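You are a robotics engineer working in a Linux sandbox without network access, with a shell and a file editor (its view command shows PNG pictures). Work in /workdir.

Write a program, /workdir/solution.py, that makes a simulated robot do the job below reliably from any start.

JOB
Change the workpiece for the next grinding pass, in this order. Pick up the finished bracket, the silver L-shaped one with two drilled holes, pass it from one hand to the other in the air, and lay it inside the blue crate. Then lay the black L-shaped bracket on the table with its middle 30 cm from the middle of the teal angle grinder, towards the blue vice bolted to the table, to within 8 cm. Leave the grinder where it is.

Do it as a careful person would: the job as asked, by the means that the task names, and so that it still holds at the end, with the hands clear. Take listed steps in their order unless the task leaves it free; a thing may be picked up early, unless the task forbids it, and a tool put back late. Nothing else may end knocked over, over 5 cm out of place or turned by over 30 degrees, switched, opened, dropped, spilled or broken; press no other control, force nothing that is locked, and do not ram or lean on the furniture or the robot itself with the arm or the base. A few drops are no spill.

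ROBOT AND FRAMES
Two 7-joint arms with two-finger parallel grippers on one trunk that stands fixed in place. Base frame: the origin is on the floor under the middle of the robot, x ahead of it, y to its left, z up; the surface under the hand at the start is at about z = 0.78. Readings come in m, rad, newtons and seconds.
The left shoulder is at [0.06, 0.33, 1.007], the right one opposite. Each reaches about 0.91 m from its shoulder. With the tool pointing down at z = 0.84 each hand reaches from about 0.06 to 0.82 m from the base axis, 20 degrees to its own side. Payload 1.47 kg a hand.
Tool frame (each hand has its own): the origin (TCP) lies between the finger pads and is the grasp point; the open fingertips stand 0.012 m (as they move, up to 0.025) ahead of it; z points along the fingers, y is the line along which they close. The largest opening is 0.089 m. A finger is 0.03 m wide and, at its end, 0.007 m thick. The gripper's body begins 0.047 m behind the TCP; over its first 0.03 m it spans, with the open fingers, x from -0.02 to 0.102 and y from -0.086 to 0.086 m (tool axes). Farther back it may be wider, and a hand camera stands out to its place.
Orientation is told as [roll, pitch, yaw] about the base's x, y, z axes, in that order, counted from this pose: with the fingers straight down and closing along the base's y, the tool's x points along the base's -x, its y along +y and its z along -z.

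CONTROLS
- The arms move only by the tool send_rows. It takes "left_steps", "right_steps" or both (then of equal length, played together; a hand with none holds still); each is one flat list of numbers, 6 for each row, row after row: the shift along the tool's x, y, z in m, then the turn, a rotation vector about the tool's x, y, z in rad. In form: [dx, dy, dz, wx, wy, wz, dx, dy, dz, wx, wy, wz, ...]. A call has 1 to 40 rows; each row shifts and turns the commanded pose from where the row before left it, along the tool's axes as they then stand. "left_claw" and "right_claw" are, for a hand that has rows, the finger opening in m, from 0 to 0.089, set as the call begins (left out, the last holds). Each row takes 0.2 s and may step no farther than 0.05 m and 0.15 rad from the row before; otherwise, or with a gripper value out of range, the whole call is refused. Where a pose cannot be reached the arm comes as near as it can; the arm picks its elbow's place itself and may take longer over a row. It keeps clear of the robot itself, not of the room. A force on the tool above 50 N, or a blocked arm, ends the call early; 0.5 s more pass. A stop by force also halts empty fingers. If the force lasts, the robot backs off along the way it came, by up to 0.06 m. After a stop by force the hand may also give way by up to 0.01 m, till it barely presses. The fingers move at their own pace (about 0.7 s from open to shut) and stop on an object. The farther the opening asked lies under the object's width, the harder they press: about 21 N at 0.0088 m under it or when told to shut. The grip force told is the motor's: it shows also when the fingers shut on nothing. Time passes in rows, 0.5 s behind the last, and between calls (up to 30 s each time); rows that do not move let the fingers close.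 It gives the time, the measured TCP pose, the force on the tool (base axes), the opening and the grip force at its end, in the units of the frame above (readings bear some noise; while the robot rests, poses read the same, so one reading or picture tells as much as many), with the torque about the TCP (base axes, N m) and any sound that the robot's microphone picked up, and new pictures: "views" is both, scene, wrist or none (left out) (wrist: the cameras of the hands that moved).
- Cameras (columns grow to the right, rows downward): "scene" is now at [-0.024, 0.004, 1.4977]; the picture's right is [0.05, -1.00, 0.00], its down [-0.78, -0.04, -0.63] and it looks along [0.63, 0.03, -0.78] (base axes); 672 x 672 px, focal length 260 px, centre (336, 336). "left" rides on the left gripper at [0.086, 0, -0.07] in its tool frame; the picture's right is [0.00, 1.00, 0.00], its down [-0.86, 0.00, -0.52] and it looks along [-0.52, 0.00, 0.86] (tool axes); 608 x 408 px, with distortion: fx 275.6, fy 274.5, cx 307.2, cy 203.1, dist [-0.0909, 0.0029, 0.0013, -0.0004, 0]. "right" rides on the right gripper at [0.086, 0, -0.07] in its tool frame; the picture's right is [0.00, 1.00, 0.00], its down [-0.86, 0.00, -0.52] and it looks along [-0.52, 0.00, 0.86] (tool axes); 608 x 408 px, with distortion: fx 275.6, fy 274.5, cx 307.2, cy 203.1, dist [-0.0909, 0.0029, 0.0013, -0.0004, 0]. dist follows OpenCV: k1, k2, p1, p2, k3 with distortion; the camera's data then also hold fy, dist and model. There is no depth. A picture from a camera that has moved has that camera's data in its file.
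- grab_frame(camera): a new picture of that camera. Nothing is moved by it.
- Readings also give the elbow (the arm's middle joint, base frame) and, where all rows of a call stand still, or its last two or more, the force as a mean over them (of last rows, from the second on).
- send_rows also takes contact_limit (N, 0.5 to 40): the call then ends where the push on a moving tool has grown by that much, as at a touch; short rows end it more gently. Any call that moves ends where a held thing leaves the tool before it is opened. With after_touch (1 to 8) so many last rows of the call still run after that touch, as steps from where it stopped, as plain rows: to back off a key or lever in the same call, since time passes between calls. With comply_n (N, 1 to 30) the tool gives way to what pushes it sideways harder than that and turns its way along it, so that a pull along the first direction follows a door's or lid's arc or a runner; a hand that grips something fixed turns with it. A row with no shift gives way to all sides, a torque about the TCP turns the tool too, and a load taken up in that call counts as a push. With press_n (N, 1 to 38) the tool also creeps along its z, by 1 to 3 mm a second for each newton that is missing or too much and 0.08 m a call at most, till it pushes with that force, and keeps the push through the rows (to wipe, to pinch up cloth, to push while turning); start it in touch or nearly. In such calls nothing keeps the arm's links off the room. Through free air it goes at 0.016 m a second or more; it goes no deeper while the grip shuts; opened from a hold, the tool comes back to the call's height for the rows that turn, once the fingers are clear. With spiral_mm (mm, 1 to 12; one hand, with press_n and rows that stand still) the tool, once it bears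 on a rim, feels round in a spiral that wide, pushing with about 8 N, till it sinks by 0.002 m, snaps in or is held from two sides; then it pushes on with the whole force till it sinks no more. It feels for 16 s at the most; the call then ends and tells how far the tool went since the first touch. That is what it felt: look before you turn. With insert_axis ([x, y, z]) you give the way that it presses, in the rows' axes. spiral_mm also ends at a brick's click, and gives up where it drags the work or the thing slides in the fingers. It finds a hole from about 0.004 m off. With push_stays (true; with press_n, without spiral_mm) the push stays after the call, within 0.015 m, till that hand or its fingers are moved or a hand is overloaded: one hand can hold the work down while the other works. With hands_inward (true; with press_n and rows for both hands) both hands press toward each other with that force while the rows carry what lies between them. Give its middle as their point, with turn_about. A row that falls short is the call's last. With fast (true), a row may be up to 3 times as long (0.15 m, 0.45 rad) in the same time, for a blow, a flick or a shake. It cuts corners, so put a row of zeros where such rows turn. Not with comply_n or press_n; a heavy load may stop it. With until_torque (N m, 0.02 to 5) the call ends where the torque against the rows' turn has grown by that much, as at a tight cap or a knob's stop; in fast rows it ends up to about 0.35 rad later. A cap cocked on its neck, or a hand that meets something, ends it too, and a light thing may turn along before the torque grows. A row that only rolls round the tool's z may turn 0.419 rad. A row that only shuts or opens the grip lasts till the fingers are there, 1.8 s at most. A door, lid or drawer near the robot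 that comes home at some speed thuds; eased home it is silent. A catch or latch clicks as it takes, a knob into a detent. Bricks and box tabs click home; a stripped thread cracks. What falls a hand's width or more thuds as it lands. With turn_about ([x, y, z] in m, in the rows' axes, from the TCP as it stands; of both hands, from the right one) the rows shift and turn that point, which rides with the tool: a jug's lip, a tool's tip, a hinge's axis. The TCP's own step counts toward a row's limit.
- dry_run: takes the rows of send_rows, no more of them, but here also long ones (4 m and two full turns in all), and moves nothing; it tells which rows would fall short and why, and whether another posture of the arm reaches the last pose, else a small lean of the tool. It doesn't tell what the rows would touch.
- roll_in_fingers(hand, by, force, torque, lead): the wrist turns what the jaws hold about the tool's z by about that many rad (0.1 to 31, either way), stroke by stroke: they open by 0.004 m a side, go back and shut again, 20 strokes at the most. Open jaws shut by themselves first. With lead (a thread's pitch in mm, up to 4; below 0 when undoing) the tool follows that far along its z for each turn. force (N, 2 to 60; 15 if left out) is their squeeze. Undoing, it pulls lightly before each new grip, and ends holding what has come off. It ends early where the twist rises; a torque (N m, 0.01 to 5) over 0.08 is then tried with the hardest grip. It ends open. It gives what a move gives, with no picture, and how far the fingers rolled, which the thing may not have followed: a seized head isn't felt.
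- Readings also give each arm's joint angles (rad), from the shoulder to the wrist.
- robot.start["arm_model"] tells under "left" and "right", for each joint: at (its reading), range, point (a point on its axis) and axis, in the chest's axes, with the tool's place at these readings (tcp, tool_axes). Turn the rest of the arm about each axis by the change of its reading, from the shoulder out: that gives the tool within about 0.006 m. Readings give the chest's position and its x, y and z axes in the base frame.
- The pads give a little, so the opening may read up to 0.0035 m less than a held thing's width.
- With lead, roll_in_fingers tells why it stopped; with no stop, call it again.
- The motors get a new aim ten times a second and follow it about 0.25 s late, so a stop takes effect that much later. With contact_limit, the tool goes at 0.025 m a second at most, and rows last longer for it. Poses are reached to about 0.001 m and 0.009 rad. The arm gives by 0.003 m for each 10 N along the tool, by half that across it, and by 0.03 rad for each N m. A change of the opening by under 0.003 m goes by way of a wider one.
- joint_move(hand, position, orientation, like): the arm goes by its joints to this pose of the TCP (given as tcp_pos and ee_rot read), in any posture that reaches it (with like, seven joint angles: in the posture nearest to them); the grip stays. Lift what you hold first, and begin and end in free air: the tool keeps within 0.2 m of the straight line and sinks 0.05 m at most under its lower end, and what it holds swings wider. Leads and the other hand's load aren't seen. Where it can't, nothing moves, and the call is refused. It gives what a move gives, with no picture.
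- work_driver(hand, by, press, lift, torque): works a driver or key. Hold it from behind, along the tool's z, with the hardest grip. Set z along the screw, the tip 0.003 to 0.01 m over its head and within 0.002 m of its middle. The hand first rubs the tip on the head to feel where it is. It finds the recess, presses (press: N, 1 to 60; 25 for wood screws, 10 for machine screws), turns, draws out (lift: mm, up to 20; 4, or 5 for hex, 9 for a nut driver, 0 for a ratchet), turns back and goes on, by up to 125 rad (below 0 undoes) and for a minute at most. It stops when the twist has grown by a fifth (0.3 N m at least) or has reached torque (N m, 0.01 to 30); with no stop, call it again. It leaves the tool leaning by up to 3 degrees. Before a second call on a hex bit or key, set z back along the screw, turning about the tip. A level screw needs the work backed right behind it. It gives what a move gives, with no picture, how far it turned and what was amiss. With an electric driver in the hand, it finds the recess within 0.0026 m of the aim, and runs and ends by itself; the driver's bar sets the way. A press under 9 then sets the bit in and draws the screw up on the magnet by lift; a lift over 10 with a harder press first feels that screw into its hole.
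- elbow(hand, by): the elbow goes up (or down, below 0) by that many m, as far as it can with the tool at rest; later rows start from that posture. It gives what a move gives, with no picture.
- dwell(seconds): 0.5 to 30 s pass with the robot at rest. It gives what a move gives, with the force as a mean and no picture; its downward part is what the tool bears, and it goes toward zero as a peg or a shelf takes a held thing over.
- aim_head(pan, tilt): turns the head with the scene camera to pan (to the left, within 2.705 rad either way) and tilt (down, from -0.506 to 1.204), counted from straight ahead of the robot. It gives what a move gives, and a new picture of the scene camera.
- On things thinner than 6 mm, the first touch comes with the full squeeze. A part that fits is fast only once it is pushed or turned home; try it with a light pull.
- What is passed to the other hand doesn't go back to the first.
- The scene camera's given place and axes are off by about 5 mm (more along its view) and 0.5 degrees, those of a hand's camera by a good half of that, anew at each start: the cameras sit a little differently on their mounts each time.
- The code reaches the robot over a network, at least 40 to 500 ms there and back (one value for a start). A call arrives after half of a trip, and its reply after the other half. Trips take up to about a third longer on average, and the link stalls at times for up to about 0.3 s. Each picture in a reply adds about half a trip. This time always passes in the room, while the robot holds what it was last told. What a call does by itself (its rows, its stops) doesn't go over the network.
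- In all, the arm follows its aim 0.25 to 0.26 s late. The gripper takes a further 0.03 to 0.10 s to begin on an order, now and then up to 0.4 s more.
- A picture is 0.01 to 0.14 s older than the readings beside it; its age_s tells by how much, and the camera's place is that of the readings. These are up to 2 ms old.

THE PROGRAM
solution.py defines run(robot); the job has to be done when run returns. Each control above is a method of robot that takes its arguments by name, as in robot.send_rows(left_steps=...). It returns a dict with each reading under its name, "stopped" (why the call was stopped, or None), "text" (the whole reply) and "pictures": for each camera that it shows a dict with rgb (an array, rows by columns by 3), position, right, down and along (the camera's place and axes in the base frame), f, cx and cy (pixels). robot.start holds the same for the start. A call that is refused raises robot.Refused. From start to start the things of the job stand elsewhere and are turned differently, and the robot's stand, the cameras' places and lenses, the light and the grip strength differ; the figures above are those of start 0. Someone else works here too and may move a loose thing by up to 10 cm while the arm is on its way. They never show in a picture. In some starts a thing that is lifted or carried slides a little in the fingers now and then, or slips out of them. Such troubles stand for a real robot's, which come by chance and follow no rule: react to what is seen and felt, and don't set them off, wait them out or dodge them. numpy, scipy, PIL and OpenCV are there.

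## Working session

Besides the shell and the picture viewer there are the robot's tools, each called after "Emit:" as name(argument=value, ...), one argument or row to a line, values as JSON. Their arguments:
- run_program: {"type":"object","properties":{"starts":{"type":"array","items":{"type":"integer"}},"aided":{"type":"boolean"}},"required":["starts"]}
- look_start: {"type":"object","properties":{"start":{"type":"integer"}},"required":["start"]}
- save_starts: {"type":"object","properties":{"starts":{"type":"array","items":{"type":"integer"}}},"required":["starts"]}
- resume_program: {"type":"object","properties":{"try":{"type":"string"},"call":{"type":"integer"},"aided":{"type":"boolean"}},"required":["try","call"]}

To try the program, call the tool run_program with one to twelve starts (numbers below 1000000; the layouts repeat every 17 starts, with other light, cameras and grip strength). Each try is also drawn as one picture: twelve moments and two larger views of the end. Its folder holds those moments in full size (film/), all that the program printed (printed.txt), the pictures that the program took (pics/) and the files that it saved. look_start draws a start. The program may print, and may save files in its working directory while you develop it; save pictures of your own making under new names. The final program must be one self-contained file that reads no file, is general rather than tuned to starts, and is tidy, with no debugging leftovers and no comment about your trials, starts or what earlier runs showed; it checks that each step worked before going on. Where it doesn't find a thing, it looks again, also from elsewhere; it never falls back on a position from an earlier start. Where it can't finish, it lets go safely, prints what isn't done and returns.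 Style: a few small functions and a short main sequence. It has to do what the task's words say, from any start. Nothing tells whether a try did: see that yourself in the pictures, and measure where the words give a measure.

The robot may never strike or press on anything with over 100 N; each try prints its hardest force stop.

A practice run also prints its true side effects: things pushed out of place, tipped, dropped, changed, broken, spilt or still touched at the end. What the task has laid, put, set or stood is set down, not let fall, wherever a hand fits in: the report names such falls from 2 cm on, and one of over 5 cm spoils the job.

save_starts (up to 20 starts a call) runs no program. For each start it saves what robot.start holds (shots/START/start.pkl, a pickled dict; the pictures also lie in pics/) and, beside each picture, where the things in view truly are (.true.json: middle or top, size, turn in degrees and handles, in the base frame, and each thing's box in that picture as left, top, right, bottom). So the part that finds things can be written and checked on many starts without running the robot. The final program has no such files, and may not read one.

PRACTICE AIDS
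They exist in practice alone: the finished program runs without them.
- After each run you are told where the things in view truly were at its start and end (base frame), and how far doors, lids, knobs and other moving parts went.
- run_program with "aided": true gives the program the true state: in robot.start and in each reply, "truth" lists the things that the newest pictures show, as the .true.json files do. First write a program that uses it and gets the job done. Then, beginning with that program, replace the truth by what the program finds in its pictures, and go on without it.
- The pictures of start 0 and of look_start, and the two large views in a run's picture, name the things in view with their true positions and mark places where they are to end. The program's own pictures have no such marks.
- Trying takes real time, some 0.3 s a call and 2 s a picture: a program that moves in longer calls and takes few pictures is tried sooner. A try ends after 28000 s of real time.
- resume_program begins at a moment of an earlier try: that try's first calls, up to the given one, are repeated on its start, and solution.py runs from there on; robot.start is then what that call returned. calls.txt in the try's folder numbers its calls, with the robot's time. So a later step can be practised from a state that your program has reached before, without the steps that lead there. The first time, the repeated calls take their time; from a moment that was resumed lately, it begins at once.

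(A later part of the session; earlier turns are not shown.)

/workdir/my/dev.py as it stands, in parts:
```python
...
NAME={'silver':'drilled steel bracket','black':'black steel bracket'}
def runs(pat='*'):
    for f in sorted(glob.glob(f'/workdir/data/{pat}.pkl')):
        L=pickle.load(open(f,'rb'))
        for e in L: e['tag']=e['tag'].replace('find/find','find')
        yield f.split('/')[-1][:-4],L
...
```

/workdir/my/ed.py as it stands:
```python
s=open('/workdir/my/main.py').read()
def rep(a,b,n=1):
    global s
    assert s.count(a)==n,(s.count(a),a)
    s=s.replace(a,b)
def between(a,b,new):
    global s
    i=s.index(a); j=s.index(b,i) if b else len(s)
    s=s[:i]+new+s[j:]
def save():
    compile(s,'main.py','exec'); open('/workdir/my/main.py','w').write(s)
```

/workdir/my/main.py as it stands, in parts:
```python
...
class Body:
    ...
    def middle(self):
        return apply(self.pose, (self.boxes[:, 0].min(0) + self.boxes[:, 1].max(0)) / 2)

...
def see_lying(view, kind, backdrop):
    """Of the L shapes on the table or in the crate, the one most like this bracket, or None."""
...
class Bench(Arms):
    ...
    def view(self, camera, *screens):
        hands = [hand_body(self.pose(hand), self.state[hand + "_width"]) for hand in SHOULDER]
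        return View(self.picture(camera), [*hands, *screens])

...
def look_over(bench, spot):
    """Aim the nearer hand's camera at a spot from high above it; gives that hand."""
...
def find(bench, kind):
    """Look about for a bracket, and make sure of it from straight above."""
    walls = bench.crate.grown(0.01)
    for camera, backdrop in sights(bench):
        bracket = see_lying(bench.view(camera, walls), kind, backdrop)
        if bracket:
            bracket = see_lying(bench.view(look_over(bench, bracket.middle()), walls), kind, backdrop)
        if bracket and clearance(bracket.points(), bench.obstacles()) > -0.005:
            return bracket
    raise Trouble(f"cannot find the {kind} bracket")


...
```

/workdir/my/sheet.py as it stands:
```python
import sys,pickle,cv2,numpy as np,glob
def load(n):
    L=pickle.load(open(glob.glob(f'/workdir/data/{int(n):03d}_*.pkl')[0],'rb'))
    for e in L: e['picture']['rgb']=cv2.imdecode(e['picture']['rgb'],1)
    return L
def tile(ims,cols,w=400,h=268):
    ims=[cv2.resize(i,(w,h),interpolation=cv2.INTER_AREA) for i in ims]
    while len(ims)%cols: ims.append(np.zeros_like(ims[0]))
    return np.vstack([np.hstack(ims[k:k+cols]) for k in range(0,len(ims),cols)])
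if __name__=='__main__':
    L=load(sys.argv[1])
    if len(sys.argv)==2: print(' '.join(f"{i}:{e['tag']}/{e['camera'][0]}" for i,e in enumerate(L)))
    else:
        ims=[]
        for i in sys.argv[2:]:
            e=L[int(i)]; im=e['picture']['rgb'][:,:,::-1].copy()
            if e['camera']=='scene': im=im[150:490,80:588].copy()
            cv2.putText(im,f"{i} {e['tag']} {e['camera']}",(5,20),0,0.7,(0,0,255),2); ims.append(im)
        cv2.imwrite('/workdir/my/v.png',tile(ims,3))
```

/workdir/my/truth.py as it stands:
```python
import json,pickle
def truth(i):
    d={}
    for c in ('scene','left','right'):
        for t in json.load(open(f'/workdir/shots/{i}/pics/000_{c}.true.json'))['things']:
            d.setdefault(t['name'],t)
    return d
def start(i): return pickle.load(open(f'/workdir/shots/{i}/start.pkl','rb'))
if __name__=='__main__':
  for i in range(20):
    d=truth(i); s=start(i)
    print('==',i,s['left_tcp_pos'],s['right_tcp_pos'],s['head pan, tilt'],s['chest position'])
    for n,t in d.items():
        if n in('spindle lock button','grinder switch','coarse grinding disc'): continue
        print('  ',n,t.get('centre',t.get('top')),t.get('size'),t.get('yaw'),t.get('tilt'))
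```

```bash
cd /workdir/runs/013_start75; grep -n "S/\|  S " trace.txt | sed -n '38,85p' | cut -c1-230 | sed 's/ j\[[^]]*\]//'; cd /workdir/my; python - <<'E'
exec(open('dev.py').read())
for p in ('013_start75','013_start66'):
  for n,L in runs(p):
    for i,e in enumerate(L):
        t=e['truth'][NAME['silver']]
        if e['tag'][0]=='S': print(n,i,e['tag'],e['camera'],t['centre'],t['yaw'],t['tilt'])
E
```

```text
38:  149.5 S/survey/free_hands send_ r n1 p[ 0.477 -0.298  1.09 ] hd-0 w0.0886 g0 fz-0.8  
39:  152.2 S/survey/free_hands joint r n0 p[ 0.1  -0.76  1.14] hd-63 w0.0886 g0 fz-1.2  
40:  153.4 S/survey/free_hands send_ l n1 p[0.423 0.418 0.889] hd60 w0.0412 g0 fz-0.4  
41:  155.5 S/survey/free_hands send_ l n7 p[0.424 0.416 1.03 ] hd60 w0.0412 g0 fz-0.3  
42:  156.9 S/survey/free_hands send_ l n1 p[0.424 0.416 1.03 ] hd60 w0.0887 g0 fz0.2  
43:  159.4 S/survey/free_hands joint l n0 p[0.1  0.76 1.14] hd63 w0.0887 g0 fz-0.1  
44:  165.8 S/find/find joint l n0 p[0.403 0.441 1.129] hd18 w0.0887 g0 fz-0.4  
45:  173.1 S/find/find joint l n0 p[0.332 0.437 1.129] hd21 w0.0887 g0 fz-0.8  
46:  179.2 S/look_at_crate joint l n0 p[0.403 0.442 1.129] hd18 w0.0887 g0 fz-0.5  
47:  182.8 S/grasp joint l n0 p[0.424 0.432 1.032] hd61 w0.0887 g0 fz-0.2  
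48:  184.2 S/grasp send_ l n3 p[0.424 0.432 0.951] hd60 w0.0548 g0 fz0.6  
49:  187.2 S/grasp send_ l n6 p[0.424 0.433 0.892] hd60 w0.0548 g0 fz-0.9  
50:  191.7 S/grasp send_ l n8 p[0.425 0.429 0.822] hd61 w0.0548 g0 fz0.0  
51:  192.9 S/grasp send_ l n1 p[0.425 0.429 0.823] hd60 w0.0248 g23 fz1.5 in hand [-38. -84.  15.] tilt 180  
53:  198.1 S/lay_in_crate/lay_in_crate send_ l n1 p[0.43  0.425 1.012] hd61 w0.0248 g23 fz-4.7 in hand [-38. -85.  16.] tilt 179  
54:  209.0 S/lay_in_crate/lay_in_crate/set_down send_ l n20 p[0.43  0.426 0.823] hd61 w0.0248 g23 fz-4.5 in hand [-38. -84.  16.] tilt 180 stopped in row 20 (left hand): touch {'stopped in row
55:  210.1 S/lay_in_crate/lay_in_crate/set_down send_ l n1 p[0.43  0.426 0.823] hd61 w0.0415 g0 fz0.5  
56:  212.8 S/lay_in_crate/lay_in_crate/set_down send_ l n10 p[0.43  0.426 1.029] hd61 w0.0415 g0 fz0.1  
57:  214.0 S/look_at_crate send_ l n1 p[0.43  0.426 1.029] hd61 w0.0887 g0 fz-0.3  
58:  215.7 S/look_at_crate joint l n0 p[0.398 0.428 1.129] hd16 w0.0887 g0 fz-0.4  
013_start75 0 S/survey scene [0.335, 0.05, 0.793] -83.0 1
013_start75 1 S/find scene [0.335, 0.05, 0.793] -83.0 1
013_start75 2 S/find left [0.335, 0.05, 0.793] -83.0 1
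013_start75 3 S/look_at_crate left [0.335, 0.05, 0.793] -83.0 1
013_start75 4 S/grasp right [0.335, 0.05, 0.793] -83.0 1
013_start75 5 S/survey scene [0.382, 0.027, 0.793] -83.0 1
013_start75 6 S/find scene [0.382, 0.027, 0.793] -83.0 1
013_start75 7 S/find left [0.382, 0.027, 0.793] -83.0 1
013_start75 8 S/look_at_crate left [0.382, 0.027, 0.793] -83.0 1
013_start75 9 S/grasp right [0.382, 0.027, 0.793] -83.0 1
013_start75 10 S/hand_over/taking_grip left [0.452, 0.081, 0.965] 90.0 90
013_start75 11 S/lay_in_crate/lay_in_crate scene [0.338, 0.436, 1.01] 150.0 179
013_start75 12 S/survey scene [0.336, 0.436, 0.808] 150.0 180
013_start75 13 S/find scene [0.336, 0.436, 0.808] 150.0 180
013_start75 14 S/find left [0.336, 0.436, 0.808] 150.0 180
013_start75 15 S/find left [0.336, 0.436, 0.808] 150.0 180
013_start75 16 S/look_at_crate left [0.336, 0.436, 0.808] 150.0 180
013_start75 17 S/grasp left [0.336, 0.436, 0.808] 150.0 180
013_start75 18 S/lay_in_crate/lay_in_crate scene [0.337, 0.433, 0.995] 151.0 180
013_start75 19 S/look_at_crate left [0.337, 0.434, 0.808] 151.0 180
013_start75 20 S left [0.337, 0.434, 0.808] 151.0 180
013_start66 0 S/survey scene [0.335, 0.0, 0.793] -83.0 1
013_start66 1 S/find scene [0.335, 0.0, 0.793] -83.0 1
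013_start66 2 S/find right [0.335, 0.0, 0.793] -83.0 1
013_start66 3 S/look_at_crate left [0.335, 0.0, 0.793] -83.0 1
013_start66 4 S/grasp right [0.335, 0.0, 0.793] -83.0 1
013_start66 5 S/hand_over/taking_grip left [0.449, 0.018, 0.965] 68.0 90
013_start66 6 S/lay_in_crate/lay_in_crate scene [0.349, 0.387, 1.004] 160.0 175
013_start66 7 S/survey scene [0.365, 0.375, 0.808] 161.0 180
013_start66 8 S/find scene [0.365, 0.375, 0.808] 161.0 180
013_start66 9 S/find left [0.365, 0.375, 0.808] 161.0 180
013_start66 10 S/find left [0.365, 0.375, 0.808] 161.0 180
013_start66 11 S/look_at_crate left [0.365, 0.375, 0.808] 161.0 180
013_start66 12 S/grasp left [0.365, 0.375, 0.808] 161.0 180
013_start66 13 S/lay_in_crate/lay_in_crate scene [0.407, 0.41, 0.989] 0.0 178
013_start66 14 S/look_at_crate left [0.41, 0.41, 0.807] -1.0 179
013_start66 15 S left [0.41, 0.41, 0.807] -1.0 179
```

View /workdir/runs/013_start75/film.png

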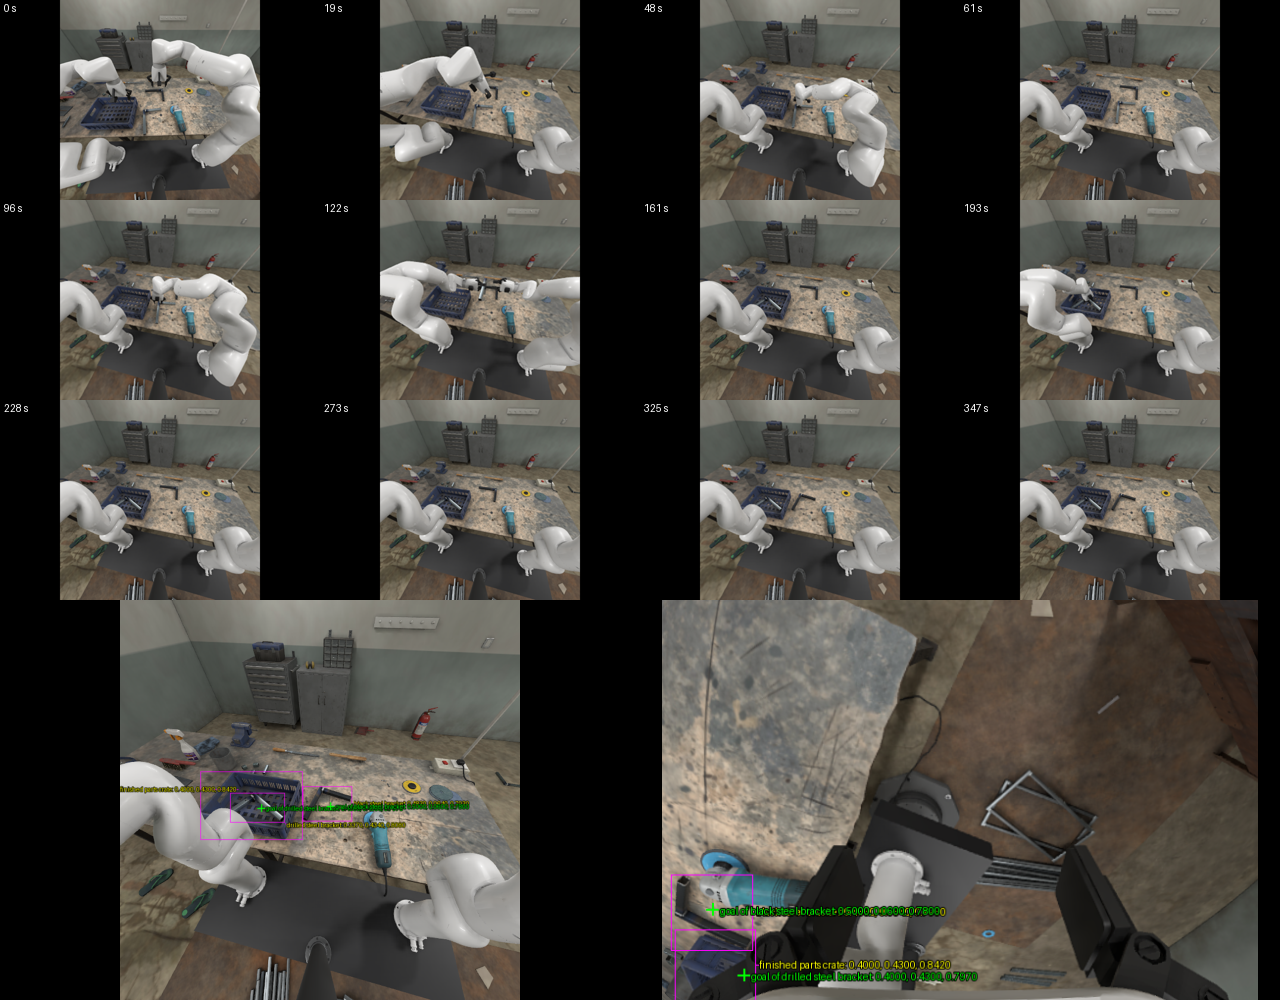

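```bash
cd /workdir/my; sed -n 706p main.py; cat > e22.py <<'E'
exec(open('ed.py').read())
rep('''            bracket = see_lying(bench.view(look_over(bench, bracket.middle()), walls), kind, backdrop)
''','''            hand = look_over(bench, bracket.middle())
            bracket = see_lying(bench.view(hand, walls), kind, backdrop)
''')
save()
E
python e22.py; awk 'length>100{print FILENAME": "FNR": "length}' main.py
python - <<'E'
import ast,re,builtins
s=open('/workdir/my/main.py').read(); t=ast.parse(s)
defs=[n.name for n in ast.walk(t) if isinstance(n,(ast.FunctionDef,ast.ClassDef))]
consts=[x.id for n in t.body if isinstance(n,ast.Assign) for x in ast.walk(n.targets[0]) if isinstance(x,ast.Name)]
imps=[(a.asname or a.name) for n in t.body if isinstance(n,(ast.Import,ast.ImportFrom)) for a in n.names]
print('unused',[d for d in defs+consts+imps if len(re.findall(r'\b'+d+r'\b',s))<2])
stores={n.id for n in ast.walk(t) if isinstance(n,ast.Name) and isinstance(n.ctx,ast.Store)}|{n.arg for n in ast.walk(t) if isinstance(n,ast.arg)}
print('undefined',{n.id for n in ast.walk(t) if isinstance(n,ast.Name)}-stores-set(defs+imps)-set(dir(builtins)))
for f in ast.walk(t):
    if isinstance(f,ast.FunctionDef):
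        st={n.id for n in ast.walk(f) if isinstance(n,ast.Name) and isinstance(n.ctx,ast.Store)}|{a.arg for a in f.args.args}
        ld={n.id for n in ast.walk(f) if isinstance(n,ast.Name) and isinstance(n.ctx,ast.Load)}
        if st-ld-{'_'}: print(f.name,st-ld)
print(re.findall(r'truth|open\(|pickle|import os',s))
E
cp main.py ../solution.py; cp main.py main_v4.py; md5sum ../solution.py; python -c "print([(n,n%17) for n in [1700+18*k for k in range(17)]])"
```

```text
            bracket = see_lying(bench.view(look_over(bench, bracket.middle()), walls), kind, backdrop)
unused ['run']
undefined {'trouble'}
crate_match {'crate'}
[]
f0f19eef50f51ec58d249b690d892e23  ../solution.py
[(1700, 0), (1718, 1), (1736, 2), (1754, 3), (1772, 4), (1790, 5), (1808, 6), (1826, 7), (1844, 8), (1862, 9), (1880, 10), (1898, 11), (1916, 12), (1934, 13), (1952, 14), (1970, 15), (1988, 16)]
```

Emit:
run_program(
  starts=[1700,1718,1736,1754,1772,1790,1808,1826,1844,1862,1880,1898],
)

```text
start 1700: the program ran to its end; ended at 187 s after 62 calls; force stops 0; side effects: none; picture: runs/014_start1700/film.png
truly, at the start (base frame, m): drilled steel bracket middle [0.385, 0.1, 0.793], turned -83.0 degrees; finished parts crate middle [0.451, 0.48, 0.842], turned -90.0 degrees; black steel bracket middle [0.746, 0.034, 0.793], turned 167.0 degrees; work table top [0.65, 0.05, 0.78], turned -90.0 degrees; spindle lock button middle [0.475, -0.145, 0.87], slid to -0.0 (shut 0.0, open 0.004); grinder switch middle [0.388, -0.116, 0.832], slid to -0.0 (shut 0.0, open 0.01); angle grinder middle [0.373, -0.152, 0.824], turned 9.0 degrees; coarse grinding disc middle [0.493, -0.133, 0.797], turned 9.0 degrees
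truly, at the end (base frame, m): drilled steel bracket middle [0.403, 0.483, 0.808], turned 160.0 degrees; finished parts crate middle [0.451, 0.48, 0.842], turned -90.0 degrees; black steel bracket middle [0.512, 0.113, 0.793], turned -104.0 degrees; work table top [0.65, 0.05, 0.78], turned -90.0 degrees
truly, parts that move: spindle lock button slides from 0 (shut) to 4 (open) mm: -0 at the start, -0 to -0 on the way, -0 at the end; grinder switch slides from 0 (shut) to 10 (open) mm: -0 at the start, -0 to -0 on the way, -0 at the end
Done: silver bracket passed from hand to hand and laid in the crate
Done: black bracket laid between the grinder and the vice
Done: hands taken clear

start 1718: the program ran to its end; ended at 190 s after 62 calls; force stops 0; side effects: none; picture: runs/014_start1718/film.png
truly, at the start (base frame, m): drilled steel bracket middle [0.335, 0.0, 0.793], turned -83.0 degrees; finished parts crate middle [0.401, 0.38, 0.842], turned -90.0 degrees; black steel bracket middle [0.702, 0.005, 0.793], turned 120.0 degrees; work table top [0.6, -0.05, 0.78], turned -90.0 degrees; spindle lock button middle [0.427, -0.245, 0.87], slid to -0.0 (shut 0.0, open 0.004); grinder switch middle [0.34, -0.215, 0.832], slid to -0.0 (shut 0.0, open 0.01); angle grinder middle [0.324, -0.251, 0.824], turned 9.0 degrees; coarse grinding disc middle [0.444, -0.233, 0.797], turned 9.0 degrees
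truly, at the end (base frame, m): drilled steel bracket middle [0.354, 0.379, 0.808], turned 160.0 degrees; finished parts crate middle [0.401, 0.38, 0.842], turned -90.0 degrees; black steel bracket middle [0.472, 0.02, 0.793], turned 70.0 degrees; work table top [0.6, -0.05, 0.78], turned -90.0 degrees
truly, parts that move: spindle lock button slides from 0 (shut) to 4 (open) mm: -0 at the start, -0 to -0 on the way, -0 at the end; grinder switch slides from 0 (shut) to 10 (open) mm: -0 at the start, -0 to -0 on the way, -0 at the end
Done: silver bracket passed from hand to hand and laid in the crate
Done: black bracket laid between the grinder and the vice
Done: hands taken clear

start 1736: the program ran to its end; ended at 199 s after 61 calls; force stops 0; side effects: none; picture: runs/014_start1736/film.png
truly, at the start (base frame, m): drilled steel bracket middle [0.335, 0.05, 0.793], turned -83.0 degrees; finished parts crate middle [0.401, 0.43, 0.842], turned -90.0 degrees; black steel bracket middle [0.739, 0.117, 0.793], turned -28.0 degrees; work table top [0.6, 0.0, 0.78], turned -90.0 degrees; spindle lock button middle [0.426, -0.195, 0.87], slid to -0.0 (shut 0.0, open 0.004); grinder switch middle [0.339, -0.166, 0.832], slid to -0.0 (shut 0.0, open 0.01); angle grinder middle [0.323, -0.202, 0.824], turned 9.0 degrees; coarse grinding disc middle [0.443, -0.183, 0.797], turned 9.0 degrees; tube offcut middle [0.655, 0.6, 0.792], turned 10.0 degrees
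truly, at the end (base frame, m): drilled steel bracket middle [0.339, 0.437, 0.808], turned 150.0 degrees; finished parts crate middle [0.401, 0.43, 0.842], turned -90.0 degrees; black steel bracket middle [0.474, 0.056, 0.793], turned -109.0 degrees; work table top [0.6, 0.0, 0.78], turned -90.0 degrees
truly, parts that move: spindle lock button slides from 0 (shut) to 4 (open) mm: -0 at the start, -0 to -0 on the way, -0 at the end; grinder switch slides from 0 (shut) to 10 (open) mm: -0 at the start, -0 to -0 on the way, -0 at the end
Done: silver bracket passed from hand to hand and laid in the crate
Done: black bracket laid between the grinder and the vice
Done: hands taken clear

start 1754: the program ran to its end; ended at 208 s after 61 calls; force stops 0; side effects: none; picture: runs/014_start1754/film.png
truly, at the start (base frame, m): drilled steel bracket middle [0.3, 0.039, 0.793], turned 80.0 degrees; finished parts crate middle [0.401, 0.43, 0.842], turned -90.0 degrees; black steel bracket middle [0.729, 0.179, 0.793], turned -10.0 degrees; work table top [0.6, 0.0, 0.78], turned -90.0 degrees; spindle lock button middle [0.426, -0.195, 0.87], slid to -0.0 (shut 0.0, open 0.004); grinder switch middle [0.339, -0.166, 0.832], slid to -0.0 (shut 0.0, open 0.01); angle grinder middle [0.323, -0.202, 0.824], turned 9.0 degrees; coarse grinding disc middle [0.443, -0.183, 0.797], turned 9.0 degrees; tube offcut middle [0.655, 0.6, 0.792], turned 10.0 degrees; spigot tube middle [0.71, 0.535, 0.79], turned 7.0 degrees
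truly, at the end (base frame, m): drilled steel bracket middle [0.449, 0.432, 0.807], turned -50.0 degrees; finished parts crate middle [0.401, 0.43, 0.842], turned -90.0 degrees; black steel bracket middle [0.474, 0.063, 0.793], turned -110.0 degrees; work table top [0.6, 0.0, 0.78], turned -90.0 degrees
truly, parts that move: spindle lock button slides from 0 (shut) to 4 (open) mm: -0 at the start, -0 to -0 on the way, -0 at the end; grinder switch slides from 0 (shut) to 10 (open) mm: -0 at the start, -0 to -0 on the way, -0 at the end
Done: silver bracket passed from hand to hand and laid in the crate
Done: black bracket laid between the grinder and the vice
Done: hands taken clear

start 1772: the program ran to its end; ended at 197 s after 62 calls; force stops 0; side effects: none; picture: runs/014_start1772/film.png
truly, at the start (base frame, m): drilled steel bracket middle [0.335, 0.05, 0.793], turned -83.0 degrees; finished parts crate middle [0.401, 0.43, 0.842], turned -90.0 degrees; black steel bracket middle [0.78, -0.011, 0.793], turned -90.0 degrees; work table top [0.6, 0.0, 0.78], turned -90.0 degrees; spindle lock button middle [0.426, -0.195, 0.87], slid to -0.0 (shut 0.0, open 0.004); grinder switch middle [0.339, -0.166, 0.832], slid to -0.0 (shut 0.0, open 0.01); angle grinder middle [0.323, -0.202, 0.824], turned 9.0 degrees; coarse grinding disc middle [0.443, -0.183, 0.797], turned 9.0 degrees; tube offcut middle [0.655, 0.6, 0.792], turned 10.0 degrees; spigot tube middle [0.71, 0.535, 0.79], turned 7.0 degrees
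truly, at the end (base frame, m): drilled steel bracket middle [0.351, 0.435, 0.808], turned 160.0 degrees; finished parts crate middle [0.401, 0.43, 0.842], turned -90.0 degrees; black steel bracket middle [0.497, 0.046, 0.793], turned -90.0 degrees; work table top [0.6, 0.0, 0.78], turned -90.0 degrees
truly, parts that move: spindle lock button slides from 0 (shut) to 4 (open) mm: -0 at the start, -0 to -0 on the way, -0 at the end; grinder switch slides from 0 (shut) to 10 (open) mm: -0 at the start, -0 to -0 on the way, -0 at the end
Done: silver bracket passed from hand to hand and laid in the crate
Done: black bracket laid between the grinder and the vice
Done: hands taken clear

start 1790: the program ran to its end; ended at 237 s after 65 calls; force stops 0; side effects: none; picture: runs/014_start1790/film.png
truly, at the start (base frame, m): drilled steel bracket middle [0.335, 0.05, 0.793], turned -83.0 degrees; finished parts crate middle [0.401, 0.43, 0.842], turned -90.0 degrees; black steel bracket middle [0.719, 0.243, 0.793], turned 64.0 degrees; work table top [0.6, 0.0, 0.78], turned -90.0 degrees; spindle lock button middle [0.426, -0.195, 0.87], slid to -0.0 (shut 0.0, open 0.004); grinder switch middle [0.339, -0.166, 0.832], slid to -0.0 (shut 0.0, open 0.01); angle grinder middle [0.323, -0.202, 0.824], turned 9.0 degrees; coarse grinding disc middle [0.443, -0.183, 0.797], turned 9.0 degrees; tube offcut middle [0.655, 0.6, 0.792], turned 10.0 degrees; spigot tube middle [0.71, 0.535, 0.79], turned 7.0 degrees
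truly, at the end (base frame, m): drilled steel bracket middle [0.352, 0.434, 0.808], turned 160.0 degrees; finished parts crate middle [0.401, 0.43, 0.842], turned -90.0 degrees; black steel bracket middle [0.491, 0.062, 0.793], turned -6.0 degrees; work table top [0.6, 0.0, 0.78], turned -90.0 degrees
truly, parts that move: spindle lock button slides from 0 (shut) to 4 (open) mm: -0 at the start, -0 to -0 on the way, -0 at the end; grinder switch slides from 0 (shut) to 10 (open) mm: -0 at the start, -0 to -0 on the way, -0 at the end
Done: silver bracket passed from hand to hand and laid in the crate
Done: black bracket laid between the grinder and the vice
Done: hands taken clear

start 1808: the program ran to its end; ended at 191 s after 61 calls; force stops 0; side effects: none; picture: runs/014_start1808/film.png
truly, at the start (base frame, m): drilled steel bracket middle [0.291, 0.092, 0.793], turned 80.0 degrees; finished parts crate middle [0.401, 0.43, 0.842], turned -90.0 degrees; black steel bracket middle [0.762, 0.076, 0.793], turned -16.0 degrees; work table top [0.6, 0.0, 0.78], turned -90.0 degrees; spindle lock button middle [0.426, -0.195, 0.87], slid to -0.0 (shut 0.0, open 0.004); grinder switch middle [0.339, -0.166, 0.832], slid to -0.0 (shut 0.0, open 0.01); angle grinder middle [0.323, -0.202, 0.824], turned 9.0 degrees; coarse grinding disc middle [0.443, -0.183, 0.797], turned 9.0 degrees
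truly, at the end (base frame, m): drilled steel bracket middle [0.45, 0.435, 0.807], turned -49.0 degrees; finished parts crate middle [0.401, 0.43, 0.842], turned -90.0 degrees; black steel bracket middle [0.488, 0.051, 0.793], turned -76.0 degrees; work table top [0.6, 0.0, 0.78], turned -90.0 degrees
truly, parts that move: spindle lock button slides from 0 (shut) to 4 (open) mm: -0 at the start, -0 to -0 on the way, -0 at the end; grinder switch slides from 0 (shut) to 10 (open) mm: -0 at the start, -0 to -0 on the way, -0 at the end
Done: silver bracket passed from hand to hand and laid in the crate
Done: black bracket laid between the grinder and the vice
Done: hands taken clear

start 1826: the program ran to its end; ended at 212 s after 62 calls; force stops 0; side effects: none; picture: runs/014_start1826/film.png
truly, at the start (base frame, m): drilled steel bracket middle [0.335, 0.05, 0.793], turned -83.0 degrees; finished parts crate middle [0.401, 0.43, 0.842], turned -90.0 degrees; black steel bracket middle [0.673, 0.044, 0.793], turned -177.0 degrees; work table top [0.6, 0.0, 0.78], turned -90.0 degrees; spindle lock button middle [0.426, -0.195, 0.87], slid to -0.0 (shut 0.0, open 0.004); grinder switch middle [0.339, -0.166, 0.832], slid to -0.0 (shut 0.0, open 0.01); angle grinder middle [0.323, -0.202, 0.824], turned 9.0 degrees; coarse grinding disc middle [0.443, -0.183, 0.797], turned 9.0 degrees
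truly, at the end (base frame, m): drilled steel bracket middle [0.357, 0.429, 0.808], turned 160.0 degrees; finished parts crate middle [0.401, 0.43, 0.842], turned -90.0 degrees; black steel bracket middle [0.485, 0.047, 0.793], turned -117.0 degrees; work table top [0.6, 0.0, 0.78], turned -90.0 degrees
truly, parts that move: spindle lock button slides from 0 (shut) to 4 (open) mm: -0 at the start, -0 to -0 on the way, -0 at the end; grinder switch slides from 0 (shut) to 10 (open) mm: -0 at the start, -0 to -0 on the way, -0 at the end
Done: silver bracket passed from hand to hand and laid in the crate
Done: black bracket laid between the grinder and the vice
Done: hands taken clear

start 1844: the program ran to its end; ended at 179 s after 61 calls; force stops 0; side effects: none; picture: runs/014_start1844/film.png
truly, at the start (base frame, m): drilled steel bracket middle [0.335, 0.1, 0.793], turned -83.0 degrees; finished parts crate middle [0.401, 0.48, 0.842], turned -90.0 degrees; black steel bracket middle [0.772, 0.29, 0.793], turned 175.0 degrees; work table top [0.6, 0.05, 0.78], turned -90.0 degrees; spindle lock button middle [0.426, -0.145, 0.87], slid to -0.0 (shut 0.0, open 0.004); grinder switch middle [0.339, -0.116, 0.832], slid to -0.0 (shut 0.0, open 0.01); coarse grinding disc middle [0.443, -0.133, 0.797], turned 9.0 degrees; angle grinder middle [0.323, -0.152, 0.824], turned 9.0 degrees; tube offcut middle [0.655, 0.65, 0.792], turned 10.0 degrees
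truly, at the end (base frame, m): drilled steel bracket middle [0.351, 0.481, 0.808], turned 160.0 degrees; finished parts crate middle [0.401, 0.48, 0.842], turned -90.0 degrees; black steel bracket middle [0.492, 0.112, 0.793], turned 104.0 degrees; work table top [0.6, 0.05, 0.78], turned -90.0 degrees
truly, parts that move: spindle lock button slides from 0 (shut) to 4 (open) mm: -0 at the start, -0 to -0 on the way, -0 at the end; grinder switch slides from 0 (shut) to 10 (open) mm: -0 at the start, -0 to -0 on the way, -0 at the end
Done: silver bracket passed from hand to hand and laid in the crate
Done: black bracket laid between the grinder and the vice
Done: hands taken clear

start 1862: the program ran to its end; ended at 211 s after 62 calls; force stops 0; side effects: none; picture: runs/014_start1862/film.png
truly, at the start (base frame, m): drilled steel bracket middle [0.335, 0.0, 0.793], turned -83.0 degrees; finished parts crate middle [0.401, 0.38, 0.842], turned -90.0 degrees; black steel bracket middle [0.77, 0.086, 0.793], turned -81.0 degrees; work table top [0.6, -0.05, 0.78], turned -90.0 degrees; spindle lock button middle [0.427, -0.245, 0.87], slid to -0.0 (shut 0.0, open 0.004); grinder switch middle [0.34, -0.215, 0.832], slid to -0.0 (shut 0.0, open 0.01); angle grinder middle [0.324, -0.251, 0.824], turned 9.0 degrees; coarse grinding disc middle [0.444, -0.233, 0.797], turned 9.0 degrees
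truly, at the end (base frame, m): drilled steel bracket middle [0.351, 0.385, 0.808], turned 160.0 degrees; finished parts crate middle [0.401, 0.38, 0.842], turned -90.0 degrees; black steel bracket middle [0.485, -0.004, 0.793], turned -101.0 degrees; work table top [0.6, -0.05, 0.78], turned -90.0 degrees
truly, parts that move: spindle lock button slides from 0 (shut) to 4 (open) mm: -0 at the start, -0 to -0 on the way, -0 at the end; grinder switch slides from 0 (shut) to 10 (open) mm: -0 at the start, -0 to -0 on the way, -0 at the end
Done: silver bracket passed from hand to hand and laid in the crate
Done: black bracket laid between the grinder and the vice
Done: hands taken clear

start 1880: the program ran to its end; ended at 206 s after 62 calls; force stops 0; side effects: none; picture: runs/014_start1880/film.png
truly, at the start (base frame, m): drilled steel bracket middle [0.289, -0.001, 0.793], turned 83.0 degrees; finished parts crate middle [0.401, 0.38, 0.842], turned -90.0 degrees; black steel bracket middle [0.761, 0.21, 0.793], turned 115.0 degrees; work table top [0.6, -0.05, 0.78], turned -90.0 degrees; spindle lock button middle [0.427, -0.245, 0.87], slid to -0.0 (shut 0.0, open 0.004); grinder switch middle [0.34, -0.215, 0.832], slid to -0.0 (shut 0.0, open 0.01); angle grinder middle [0.324, -0.251, 0.824], turned 9.0 degrees; coarse grinding disc middle [0.444, -0.233, 0.797], turned 9.0 degrees
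truly, at the end (base frame, m): drilled steel bracket middle [0.45, 0.383, 0.807], turned -50.0 degrees; finished parts crate middle [0.401, 0.38, 0.842], turned -90.0 degrees; black steel bracket middle [0.491, 0.001, 0.793], turned 74.0 degrees; work table top [0.6, -0.05, 0.78], turned -90.0 degrees
truly, parts that move: spindle lock button slides from 0 (shut) to 4 (open) mm: -0 at the start, -0 to -0 on the way, -0 at the end; grinder switch slides from 0 (shut) to 10 (open) mm: -0 at the start, -0 to -0 on the way, -0 at the end
Done: silver bracket passed from hand to hand and laid in the crate
Done: black bracket laid between the grinder and the vice
Done: hands taken clear

start 1898: the program ran to its end; ended at 218 s after 65 calls; force stops 0; side effects: none; picture: runs/014_start1898/film.png
truly, at the start (base frame, m): drilled steel bracket middle [0.335, 0.05, 0.793], turned -83.0 degrees; finished parts crate middle [0.401, 0.43, 0.842], turned -90.0 degrees; black steel bracket middle [0.777, -0.024, 0.793], turned 96.0 degrees; work table top [0.6, 0.0, 0.78], turned -90.0 degrees; spindle lock button middle [0.426, -0.195, 0.87], slid to -0.0 (shut 0.0, open 0.004); grinder switch middle [0.339, -0.166, 0.832], slid to -0.0 (shut 0.0, open 0.01); angle grinder middle [0.323, -0.202, 0.824], turned 9.0 degrees; coarse grinding disc middle [0.443, -0.183, 0.797], turned 9.0 degrees; tube offcut middle [0.655, 0.6, 0.792], turned 10.0 degrees; spigot tube middle [0.71, 0.535, 0.79], turned 7.0 degrees; tube offcut middle [0.74, 0.62, 0.792], turned -70.0 degrees; tube offcut middle [0.7, 0.685, 0.792], turned -30.0 degrees
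truly, at the end (base frame, m): drilled steel bracket middle [0.352, 0.43, 0.808], turned 160.0 degrees; finished parts crate middle [0.401, 0.43, 0.842], turned -90.0 degrees; black steel bracket middle [0.489, 0.061, 0.793], turned 76.0 degrees; work table top [0.6, 0.0, 0.78], turned -90.0 degrees
truly, parts that move: spindle lock button slides from 0 (shut) to 4 (open) mm: -0 at the start, -0 to -0 on the way, -0 at the end; grinder switch slides from 0 (shut) to 10 (open) mm: -0 at the start, -0 to -0 on the way, -0 at the end
Done: silver bracket passed from hand to hand and laid in the crate
Done: black bracket laid between the grinder and the vice
Done: hands taken clear
```

Emit:
run_program(
  starts=[1916,1934,1952,1970,1988],
)

```text
start 1916: the program ran to its end; ended at 194 s after 61 calls; force stops 0; side effects: none; picture: runs/015_start1916/film.png
truly, at the start (base frame, m): drilled steel bracket middle [0.335, 0.05, 0.793], turned -83.0 degrees; finished parts crate middle [0.401, 0.43, 0.842], turned -90.0 degrees; black steel bracket middle [0.762, 0.058, 0.793], turned 13.0 degrees; work table top [0.6, 0.0, 0.78], turned -90.0 degrees; spindle lock button middle [0.426, -0.195, 0.87], slid to -0.0 (shut 0.0, open 0.004); grinder switch middle [0.339, -0.166, 0.832], slid to -0.0 (shut 0.0, open 0.01); angle grinder middle [0.323, -0.202, 0.824], turned 9.0 degrees; coarse grinding disc middle [0.443, -0.183, 0.797], turned 9.0 degrees
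truly, at the end (base frame, m): drilled steel bracket middle [0.352, 0.435, 0.808], turned 150.0 degrees; finished parts crate middle [0.401, 0.43, 0.842], turned -90.0 degrees; black steel bracket middle [0.486, 0.059, 0.793], turned 3.0 degrees; work table top [0.6, 0.0, 0.78], turned -90.0 degrees
truly, parts that move: spindle lock button slides from 0 (shut) to 4 (open) mm: -0 at the start, -0 to -0 on the way, -0 at the end; grinder switch slides from 0 (shut) to 10 (open) mm: -0 at the start, -0 to -0 on the way, -0 at the end
Done: silver bracket passed from hand to hand and laid in the crate
Done: black bracket laid between the grinder and the vice
Done: hands taken clear

start 1934: the program ran to its end; ended at 186 s after 61 calls; force stops 0; side effects: none; picture: runs/015_start1934/film.png
truly, at the start (base frame, m): drilled steel bracket middle [0.335, 0.05, 0.793], turned -83.0 degrees; finished parts crate middle [0.401, 0.43, 0.842], turned -90.0 degrees; black steel bracket middle [0.781, 0.236, 0.793], turned -177.0 degrees; work table top [0.6, 0.0, 0.78], turned -90.0 degrees; spindle lock button middle [0.426, -0.195, 0.87], slid to -0.0 (shut 0.0, open 0.004); grinder switch middle [0.339, -0.166, 0.832], slid to -0.0 (shut 0.0, open 0.01); angle grinder middle [0.323, -0.202, 0.824], turned 9.0 degrees; coarse grinding disc middle [0.443, -0.183, 0.797], turned 9.0 degrees
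truly, at the end (base frame, m): drilled steel bracket middle [0.343, 0.434, 0.808], turned 130.0 degrees; finished parts crate middle [0.401, 0.43, 0.842], turned -90.0 degrees; black steel bracket middle [0.474, 0.066, 0.793], turned 102.0 degrees; work table top [0.6, 0.0, 0.78], turned -90.0 degrees
truly, parts that move: spindle lock button slides from 0 (shut) to 4 (open) mm: -0 at the start, -0 to -0 on the way, -0 at the end; grinder switch slides from 0 (shut) to 10 (open) mm: -0 at the start, -0 to -0 on the way, -0 at the end
Done: silver bracket passed from hand to hand and laid in the crate
Done: black bracket laid between the grinder and the vice
Done: hands taken clear

start 1952: the program ran to its end; ended at 191 s after 61 calls; force stops 0; side effects: none; picture: runs/015_start1952/film.png
truly, at the start (base frame, m): drilled steel bracket middle [0.335, 0.1, 0.793], turned -83.0 degrees; finished parts crate middle [0.401, 0.48, 0.842], turned -90.0 degrees; black steel bracket middle [0.723, 0.034, 0.793], turned 28.0 degrees; work table top [0.6, 0.05, 0.78], turned -90.0 degrees; spindle lock button middle [0.426, -0.145, 0.87], slid to -0.0 (shut 0.0, open 0.004); grinder switch middle [0.339, -0.116, 0.832], slid to -0.0 (shut 0.0, open 0.01); angle grinder middle [0.323, -0.152, 0.824], turned 9.0 degrees; coarse grinding disc middle [0.443, -0.133, 0.797], turned 9.0 degrees
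truly, at the end (base frame, m): drilled steel bracket middle [0.342, 0.48, 0.808], turned 150.0 degrees; finished parts crate middle [0.401, 0.48, 0.842], turned -90.0 degrees; black steel bracket middle [0.486, 0.114, 0.793], turned -1.0 degrees; work table top [0.6, 0.05, 0.78], turned -90.0 degrees
truly, parts that move: spindle lock button slides from 0 (shut) to 4 (open) mm: -0 at the start, -0 to -0 on the way, -0 at the end; grinder switch slides from 0 (shut) to 10 (open) mm: -0 at the start, -0 to -0 on the way, -0 at the end
Done: silver bracket passed from hand to hand and laid in the crate
Done: black bracket laid between the grinder and the vice
Done: hands taken clear

start 1970: the program ran to its end; ended at 221 s after 64 calls; force stops 0; side effects: none; picture: runs/015_start1970/film.png
truly, at the start (base frame, m): drilled steel bracket middle [0.335, 0.0, 0.793], turned -83.0 degrees; finished parts crate middle [0.401, 0.38, 0.842], turned -90.0 degrees; black steel bracket middle [0.677, -0.038, 0.793], turned -45.0 degrees; work table top [0.6, -0.05, 0.78], turned -90.0 degrees; spindle lock button middle [0.427, -0.245, 0.87], slid to -0.0 (shut 0.0, open 0.004); grinder switch middle [0.34, -0.215, 0.832], slid to -0.0 (shut 0.0, open 0.01); angle grinder middle [0.324, -0.251, 0.824], turned 9.0 degrees; coarse grinding disc middle [0.444, -0.233, 0.797], turned 9.0 degrees
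truly, at the end (base frame, m): drilled steel bracket middle [0.351, 0.38, 0.808], turned 160.0 degrees; finished parts crate middle [0.401, 0.38, 0.842], turned -90.0 degrees; black steel bracket middle [0.485, 0.015, 0.793], turned -4.0 degrees; work table top [0.6, -0.05, 0.78], turned -90.0 degrees
truly, parts that move: spindle lock button slides from 0 (shut) to 4 (open) mm: -0 at the start, -0 to -0 on the way, -0 at the end; grinder switch slides from 0 (shut) to 10 (open) mm: -0 at the start, -0 to -0 on the way, -0 at the end
Done: silver bracket passed from hand to hand and laid in the crate
Done: black bracket laid between the grinder and the vice
Done: hands taken clear

start 1988: the program ran to its end; ended at 195 s after 63 calls; force stops 0; side effects: none; picture: runs/015_start1988/film.png
truly, at the start (base frame, m): drilled steel bracket middle [0.385, 0.1, 0.793], turned -83.0 degrees; finished parts crate middle [0.451, 0.48, 0.842], turned -90.0 degrees; black steel bracket middle [0.74, -0.041, 0.793], turned -3.0 degrees; work table top [0.65, 0.05, 0.78], turned -90.0 degrees; spindle lock button middle [0.475, -0.145, 0.87], slid to -0.0 (shut 0.0, open 0.004); grinder switch middle [0.388, -0.116, 0.832], slid to -0.0 (shut 0.0, open 0.01); angle grinder middle [0.373, -0.152, 0.824], turned 9.0 degrees; coarse grinding disc middle [0.493, -0.133, 0.797], turned 9.0 degrees
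truly, at the end (base frame, m): drilled steel bracket middle [0.388, 0.479, 0.808], turned 150.0 degrees; finished parts crate middle [0.451, 0.48, 0.842], turned -90.0 degrees; black steel bracket middle [0.536, 0.108, 0.793], turned -3.0 degrees; work table top [0.65, 0.05, 0.78], turned -90.0 degrees
truly, parts that move: spindle lock button slides from 0 (shut) to 4 (open) mm: -0 at the start, -0 to -0 on the way, -0 at the end; grinder switch slides from 0 (shut) to 10 (open) mm: -0 at the start, -0 to -0 on the way, -0 at the end
Done: silver bracket passed from hand to hand and laid in the crate
Done: black bracket laid between the grinder and the vice
Done: hands taken clear
```

View /workdir/runs/014_start1700/film.png

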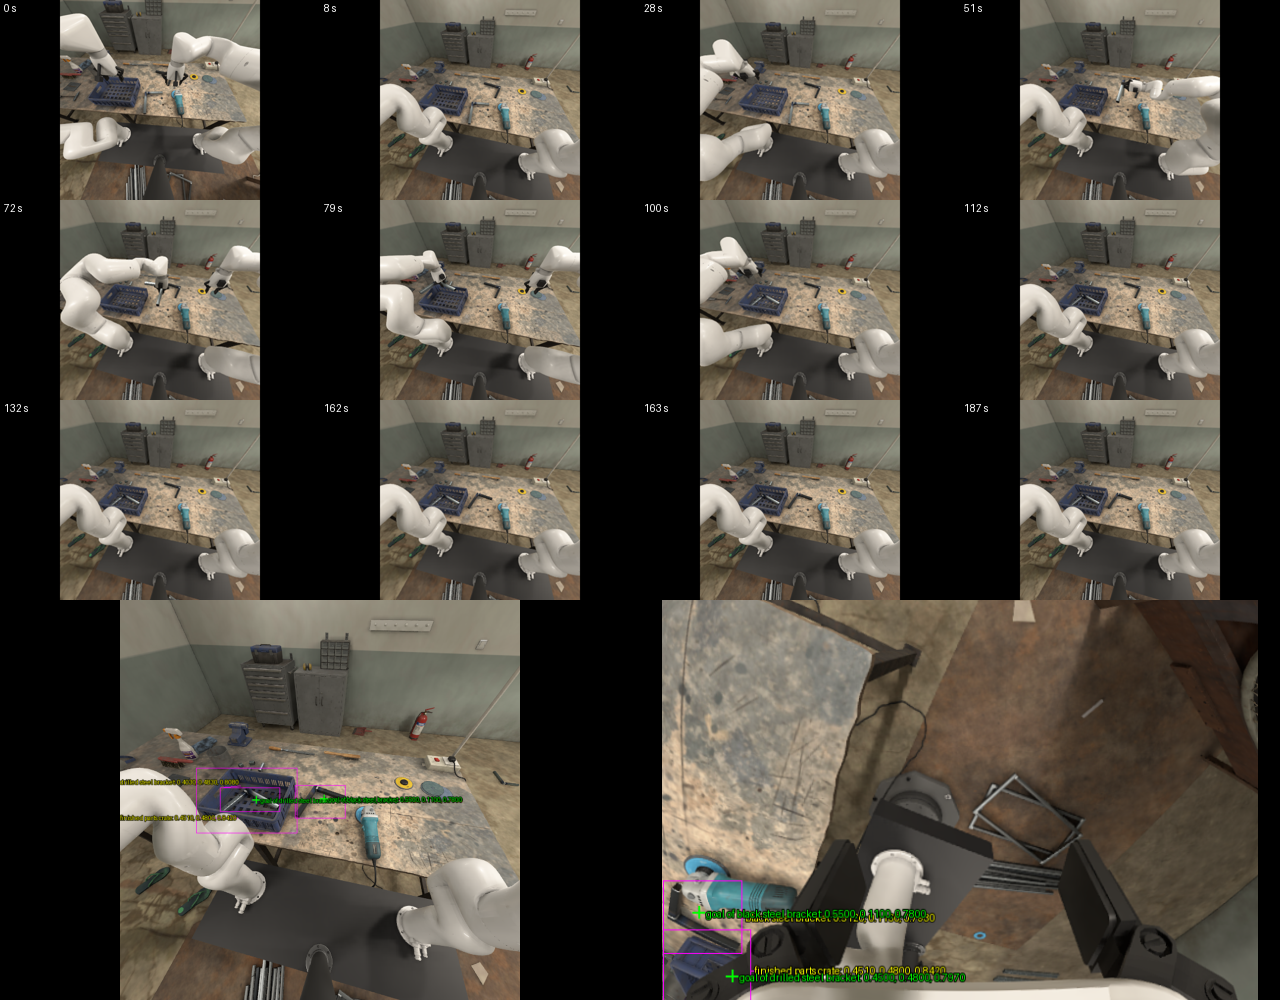

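```bash
cd /workdir/runs/014_start1700; ls . film pics | head -80; head -c 1500 calls.txt
```

```text
.:
calls.txt
film
film.png
pics
printed.txt
solution.py

film:
00_0s.png
01_8s.png
02_28s.png
03_51s.png
04_72s.png
05_79s.png
06_100s.png
07_112s.png
08_132s.png
09_162s.png
10_163s.png
11_187s.png

pics:
000_left.json
000_left.png
000_right.json
000_right.png
000_scene.json
000_scene.png
004_scene.json
004_scene.png
005_scene.json
005_scene.png
008_left.json
008_left.png
011_left.json
011_left.png
017_right.json
017_right.png
025_left.json
025_left.png
038_scene.json
038_scene.png
049_left.json
049_left.png
050_left.json
050_left.png
053_scene.json
053_scene.png
054_scene.json
054_scene.png
057_left.json
057_left.png
059_left.json
059_left.png
066_right.json
066_right.png
077_scene.json
077_scene.png
078_scene.json
078_scene.png
081_left.json
081_left.png
1 3.6 s joint_move
2 6.9 s joint_move
3 8.1 s aim_head
4 8.3 s grab_frame
5 17.7 s joint_move
6 17.8 s grab_frame
7 27.5 s joint_move
8 27.6 s grab_frame
9 31.2 s joint_move
10 35.6 s joint_move
11 36.8 s send_rows
12 39.7 s send_rows
13 39.8 s grab_frame
14 43.9 s send_rows
15 45.1 s send_rows
16 50.9 s send_rows
17 53.0 s joint_move
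18 55.1 s send_rows
19 55.2 s grab_frame
20 58.4 s send_rows
21 61.6 s send_rows
22 62.7 s send_rows
23 63.7 s send_rows
24 65.3 s send_rows
25 68.5 s send_rows
26 72.4 s send_rows
27 79.2 s send_rows
28 79.2 s grab_frame
29 89.5 s send_rows
30 91.2 s send_rows
31 93.8 s send_rows
32 95.0 s send_rows
33 97.5 s joint_move
34 98.7 s send_rows
35 100.5 s joint_move
36 100.5 s grab_frame
37 102.2 s grab_frame
38 110.9 s joint_move
39 112.0 s aim_head
40 112.2 s grab_frame
41 122.9 s joint_move
42 123.0 s grab_frame
43 128.5 s joint_move
44 128.6 s grab_frame
45 132.4 s joint_move
46 136.1 s joint_move
47 137.8 s send_rows
48 141.6 s send_rows
49 141.7 s grab_frame
50 145.7 s send_rows
51 147.4 s send_rows
52 151.6 s send_rows
53 154.5 s send_rows
54 155.4 s send_rows
55 158.0 s send_rows
56 159.2 s send_rows
57 161.7 s joint_move
58 162.8 s aim_head
59 163.0 s grab_frame
60 174.8 s joint_move
61 174.9 s grab_frame
62 187.4 s joint_move
```

```bash
cd /workdir/my; python - <<'E'
import numpy as np,glob,cv2,os
R={1700:((.65,.05),(.512,.113)),1718:((.6,-.05),(.472,.02)),1736:((.6,0),(.474,.056)),1754:((.6,0),(.474,.063)),1772:((.6,0),(.497,.046)),1790:((.6,0),(.491,.062)),1808:((.6,0),(.488,.051)),1826:((.6,0),(.485,.047)),1844:((.6,.05),(.492,.112)),1862:((.6,-.05),(.485,-.004)),1880:((.6,-.05),(.491,.001)),1898:((.6,0),(.489,.061)),1916:((.6,0),(.486,.059)),1934:((.6,0),(.474,.066)),1952:((.6,.05),(.486,.114)),1970:((.6,-.05),(.485,.015)),1988:((.65,.05),(.536,.108))}
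print({k:round(100*float(np.linalg.norm(np.add(t,(-.1,.06))-b)),1) for k,(t,b) in R.items()})
A=[];B=[]
for k in R:
    d=glob.glob(f'/workdir/runs/01[45]_start{k}')[0]
    P=[p for p in sorted(glob.glob(d+'/pics/*.png')) if not os.path.basename(p).startswith('000')]
    for L,i in((A,5),(B,8)):
        im=cv2.resize(cv2.imread(P[i]),(304,204),interpolation=cv2.INTER_AREA); cv2.putText(im,str(k),(4,16),0,.55,(0,255,255),2); L.append(im)
for L,n in((A,'final_pass'),(B,'final_crate')):
    L+=[np.zeros_like(L[0])]*3
    cv2.imwrite(f'/workdir/my/{n}.png',np.vstack([np.hstack(L[i:i+5]) for i in range(0,20,5)]))
E
md5sum /workdir/solution.py /workdir/runs/01[45]*/solution.py | cut -c1-32 | sort | uniq -c
```

```text
{1700: 3.8, 1718: 3.0, 1736: 2.6, 1754: 2.6, 1772: 1.4, 1790: 0.9, 1808: 1.5, 1826: 2.0, 1844: 0.8, 1862: 2.1, 1880: 1.3, 1898: 1.1, 1916: 1.4, 1934: 2.7, 1952: 1.5, 1970: 1.6, 1988: 1.4}
     18 f0f19eef50f51ec58d249b690d892e23
```

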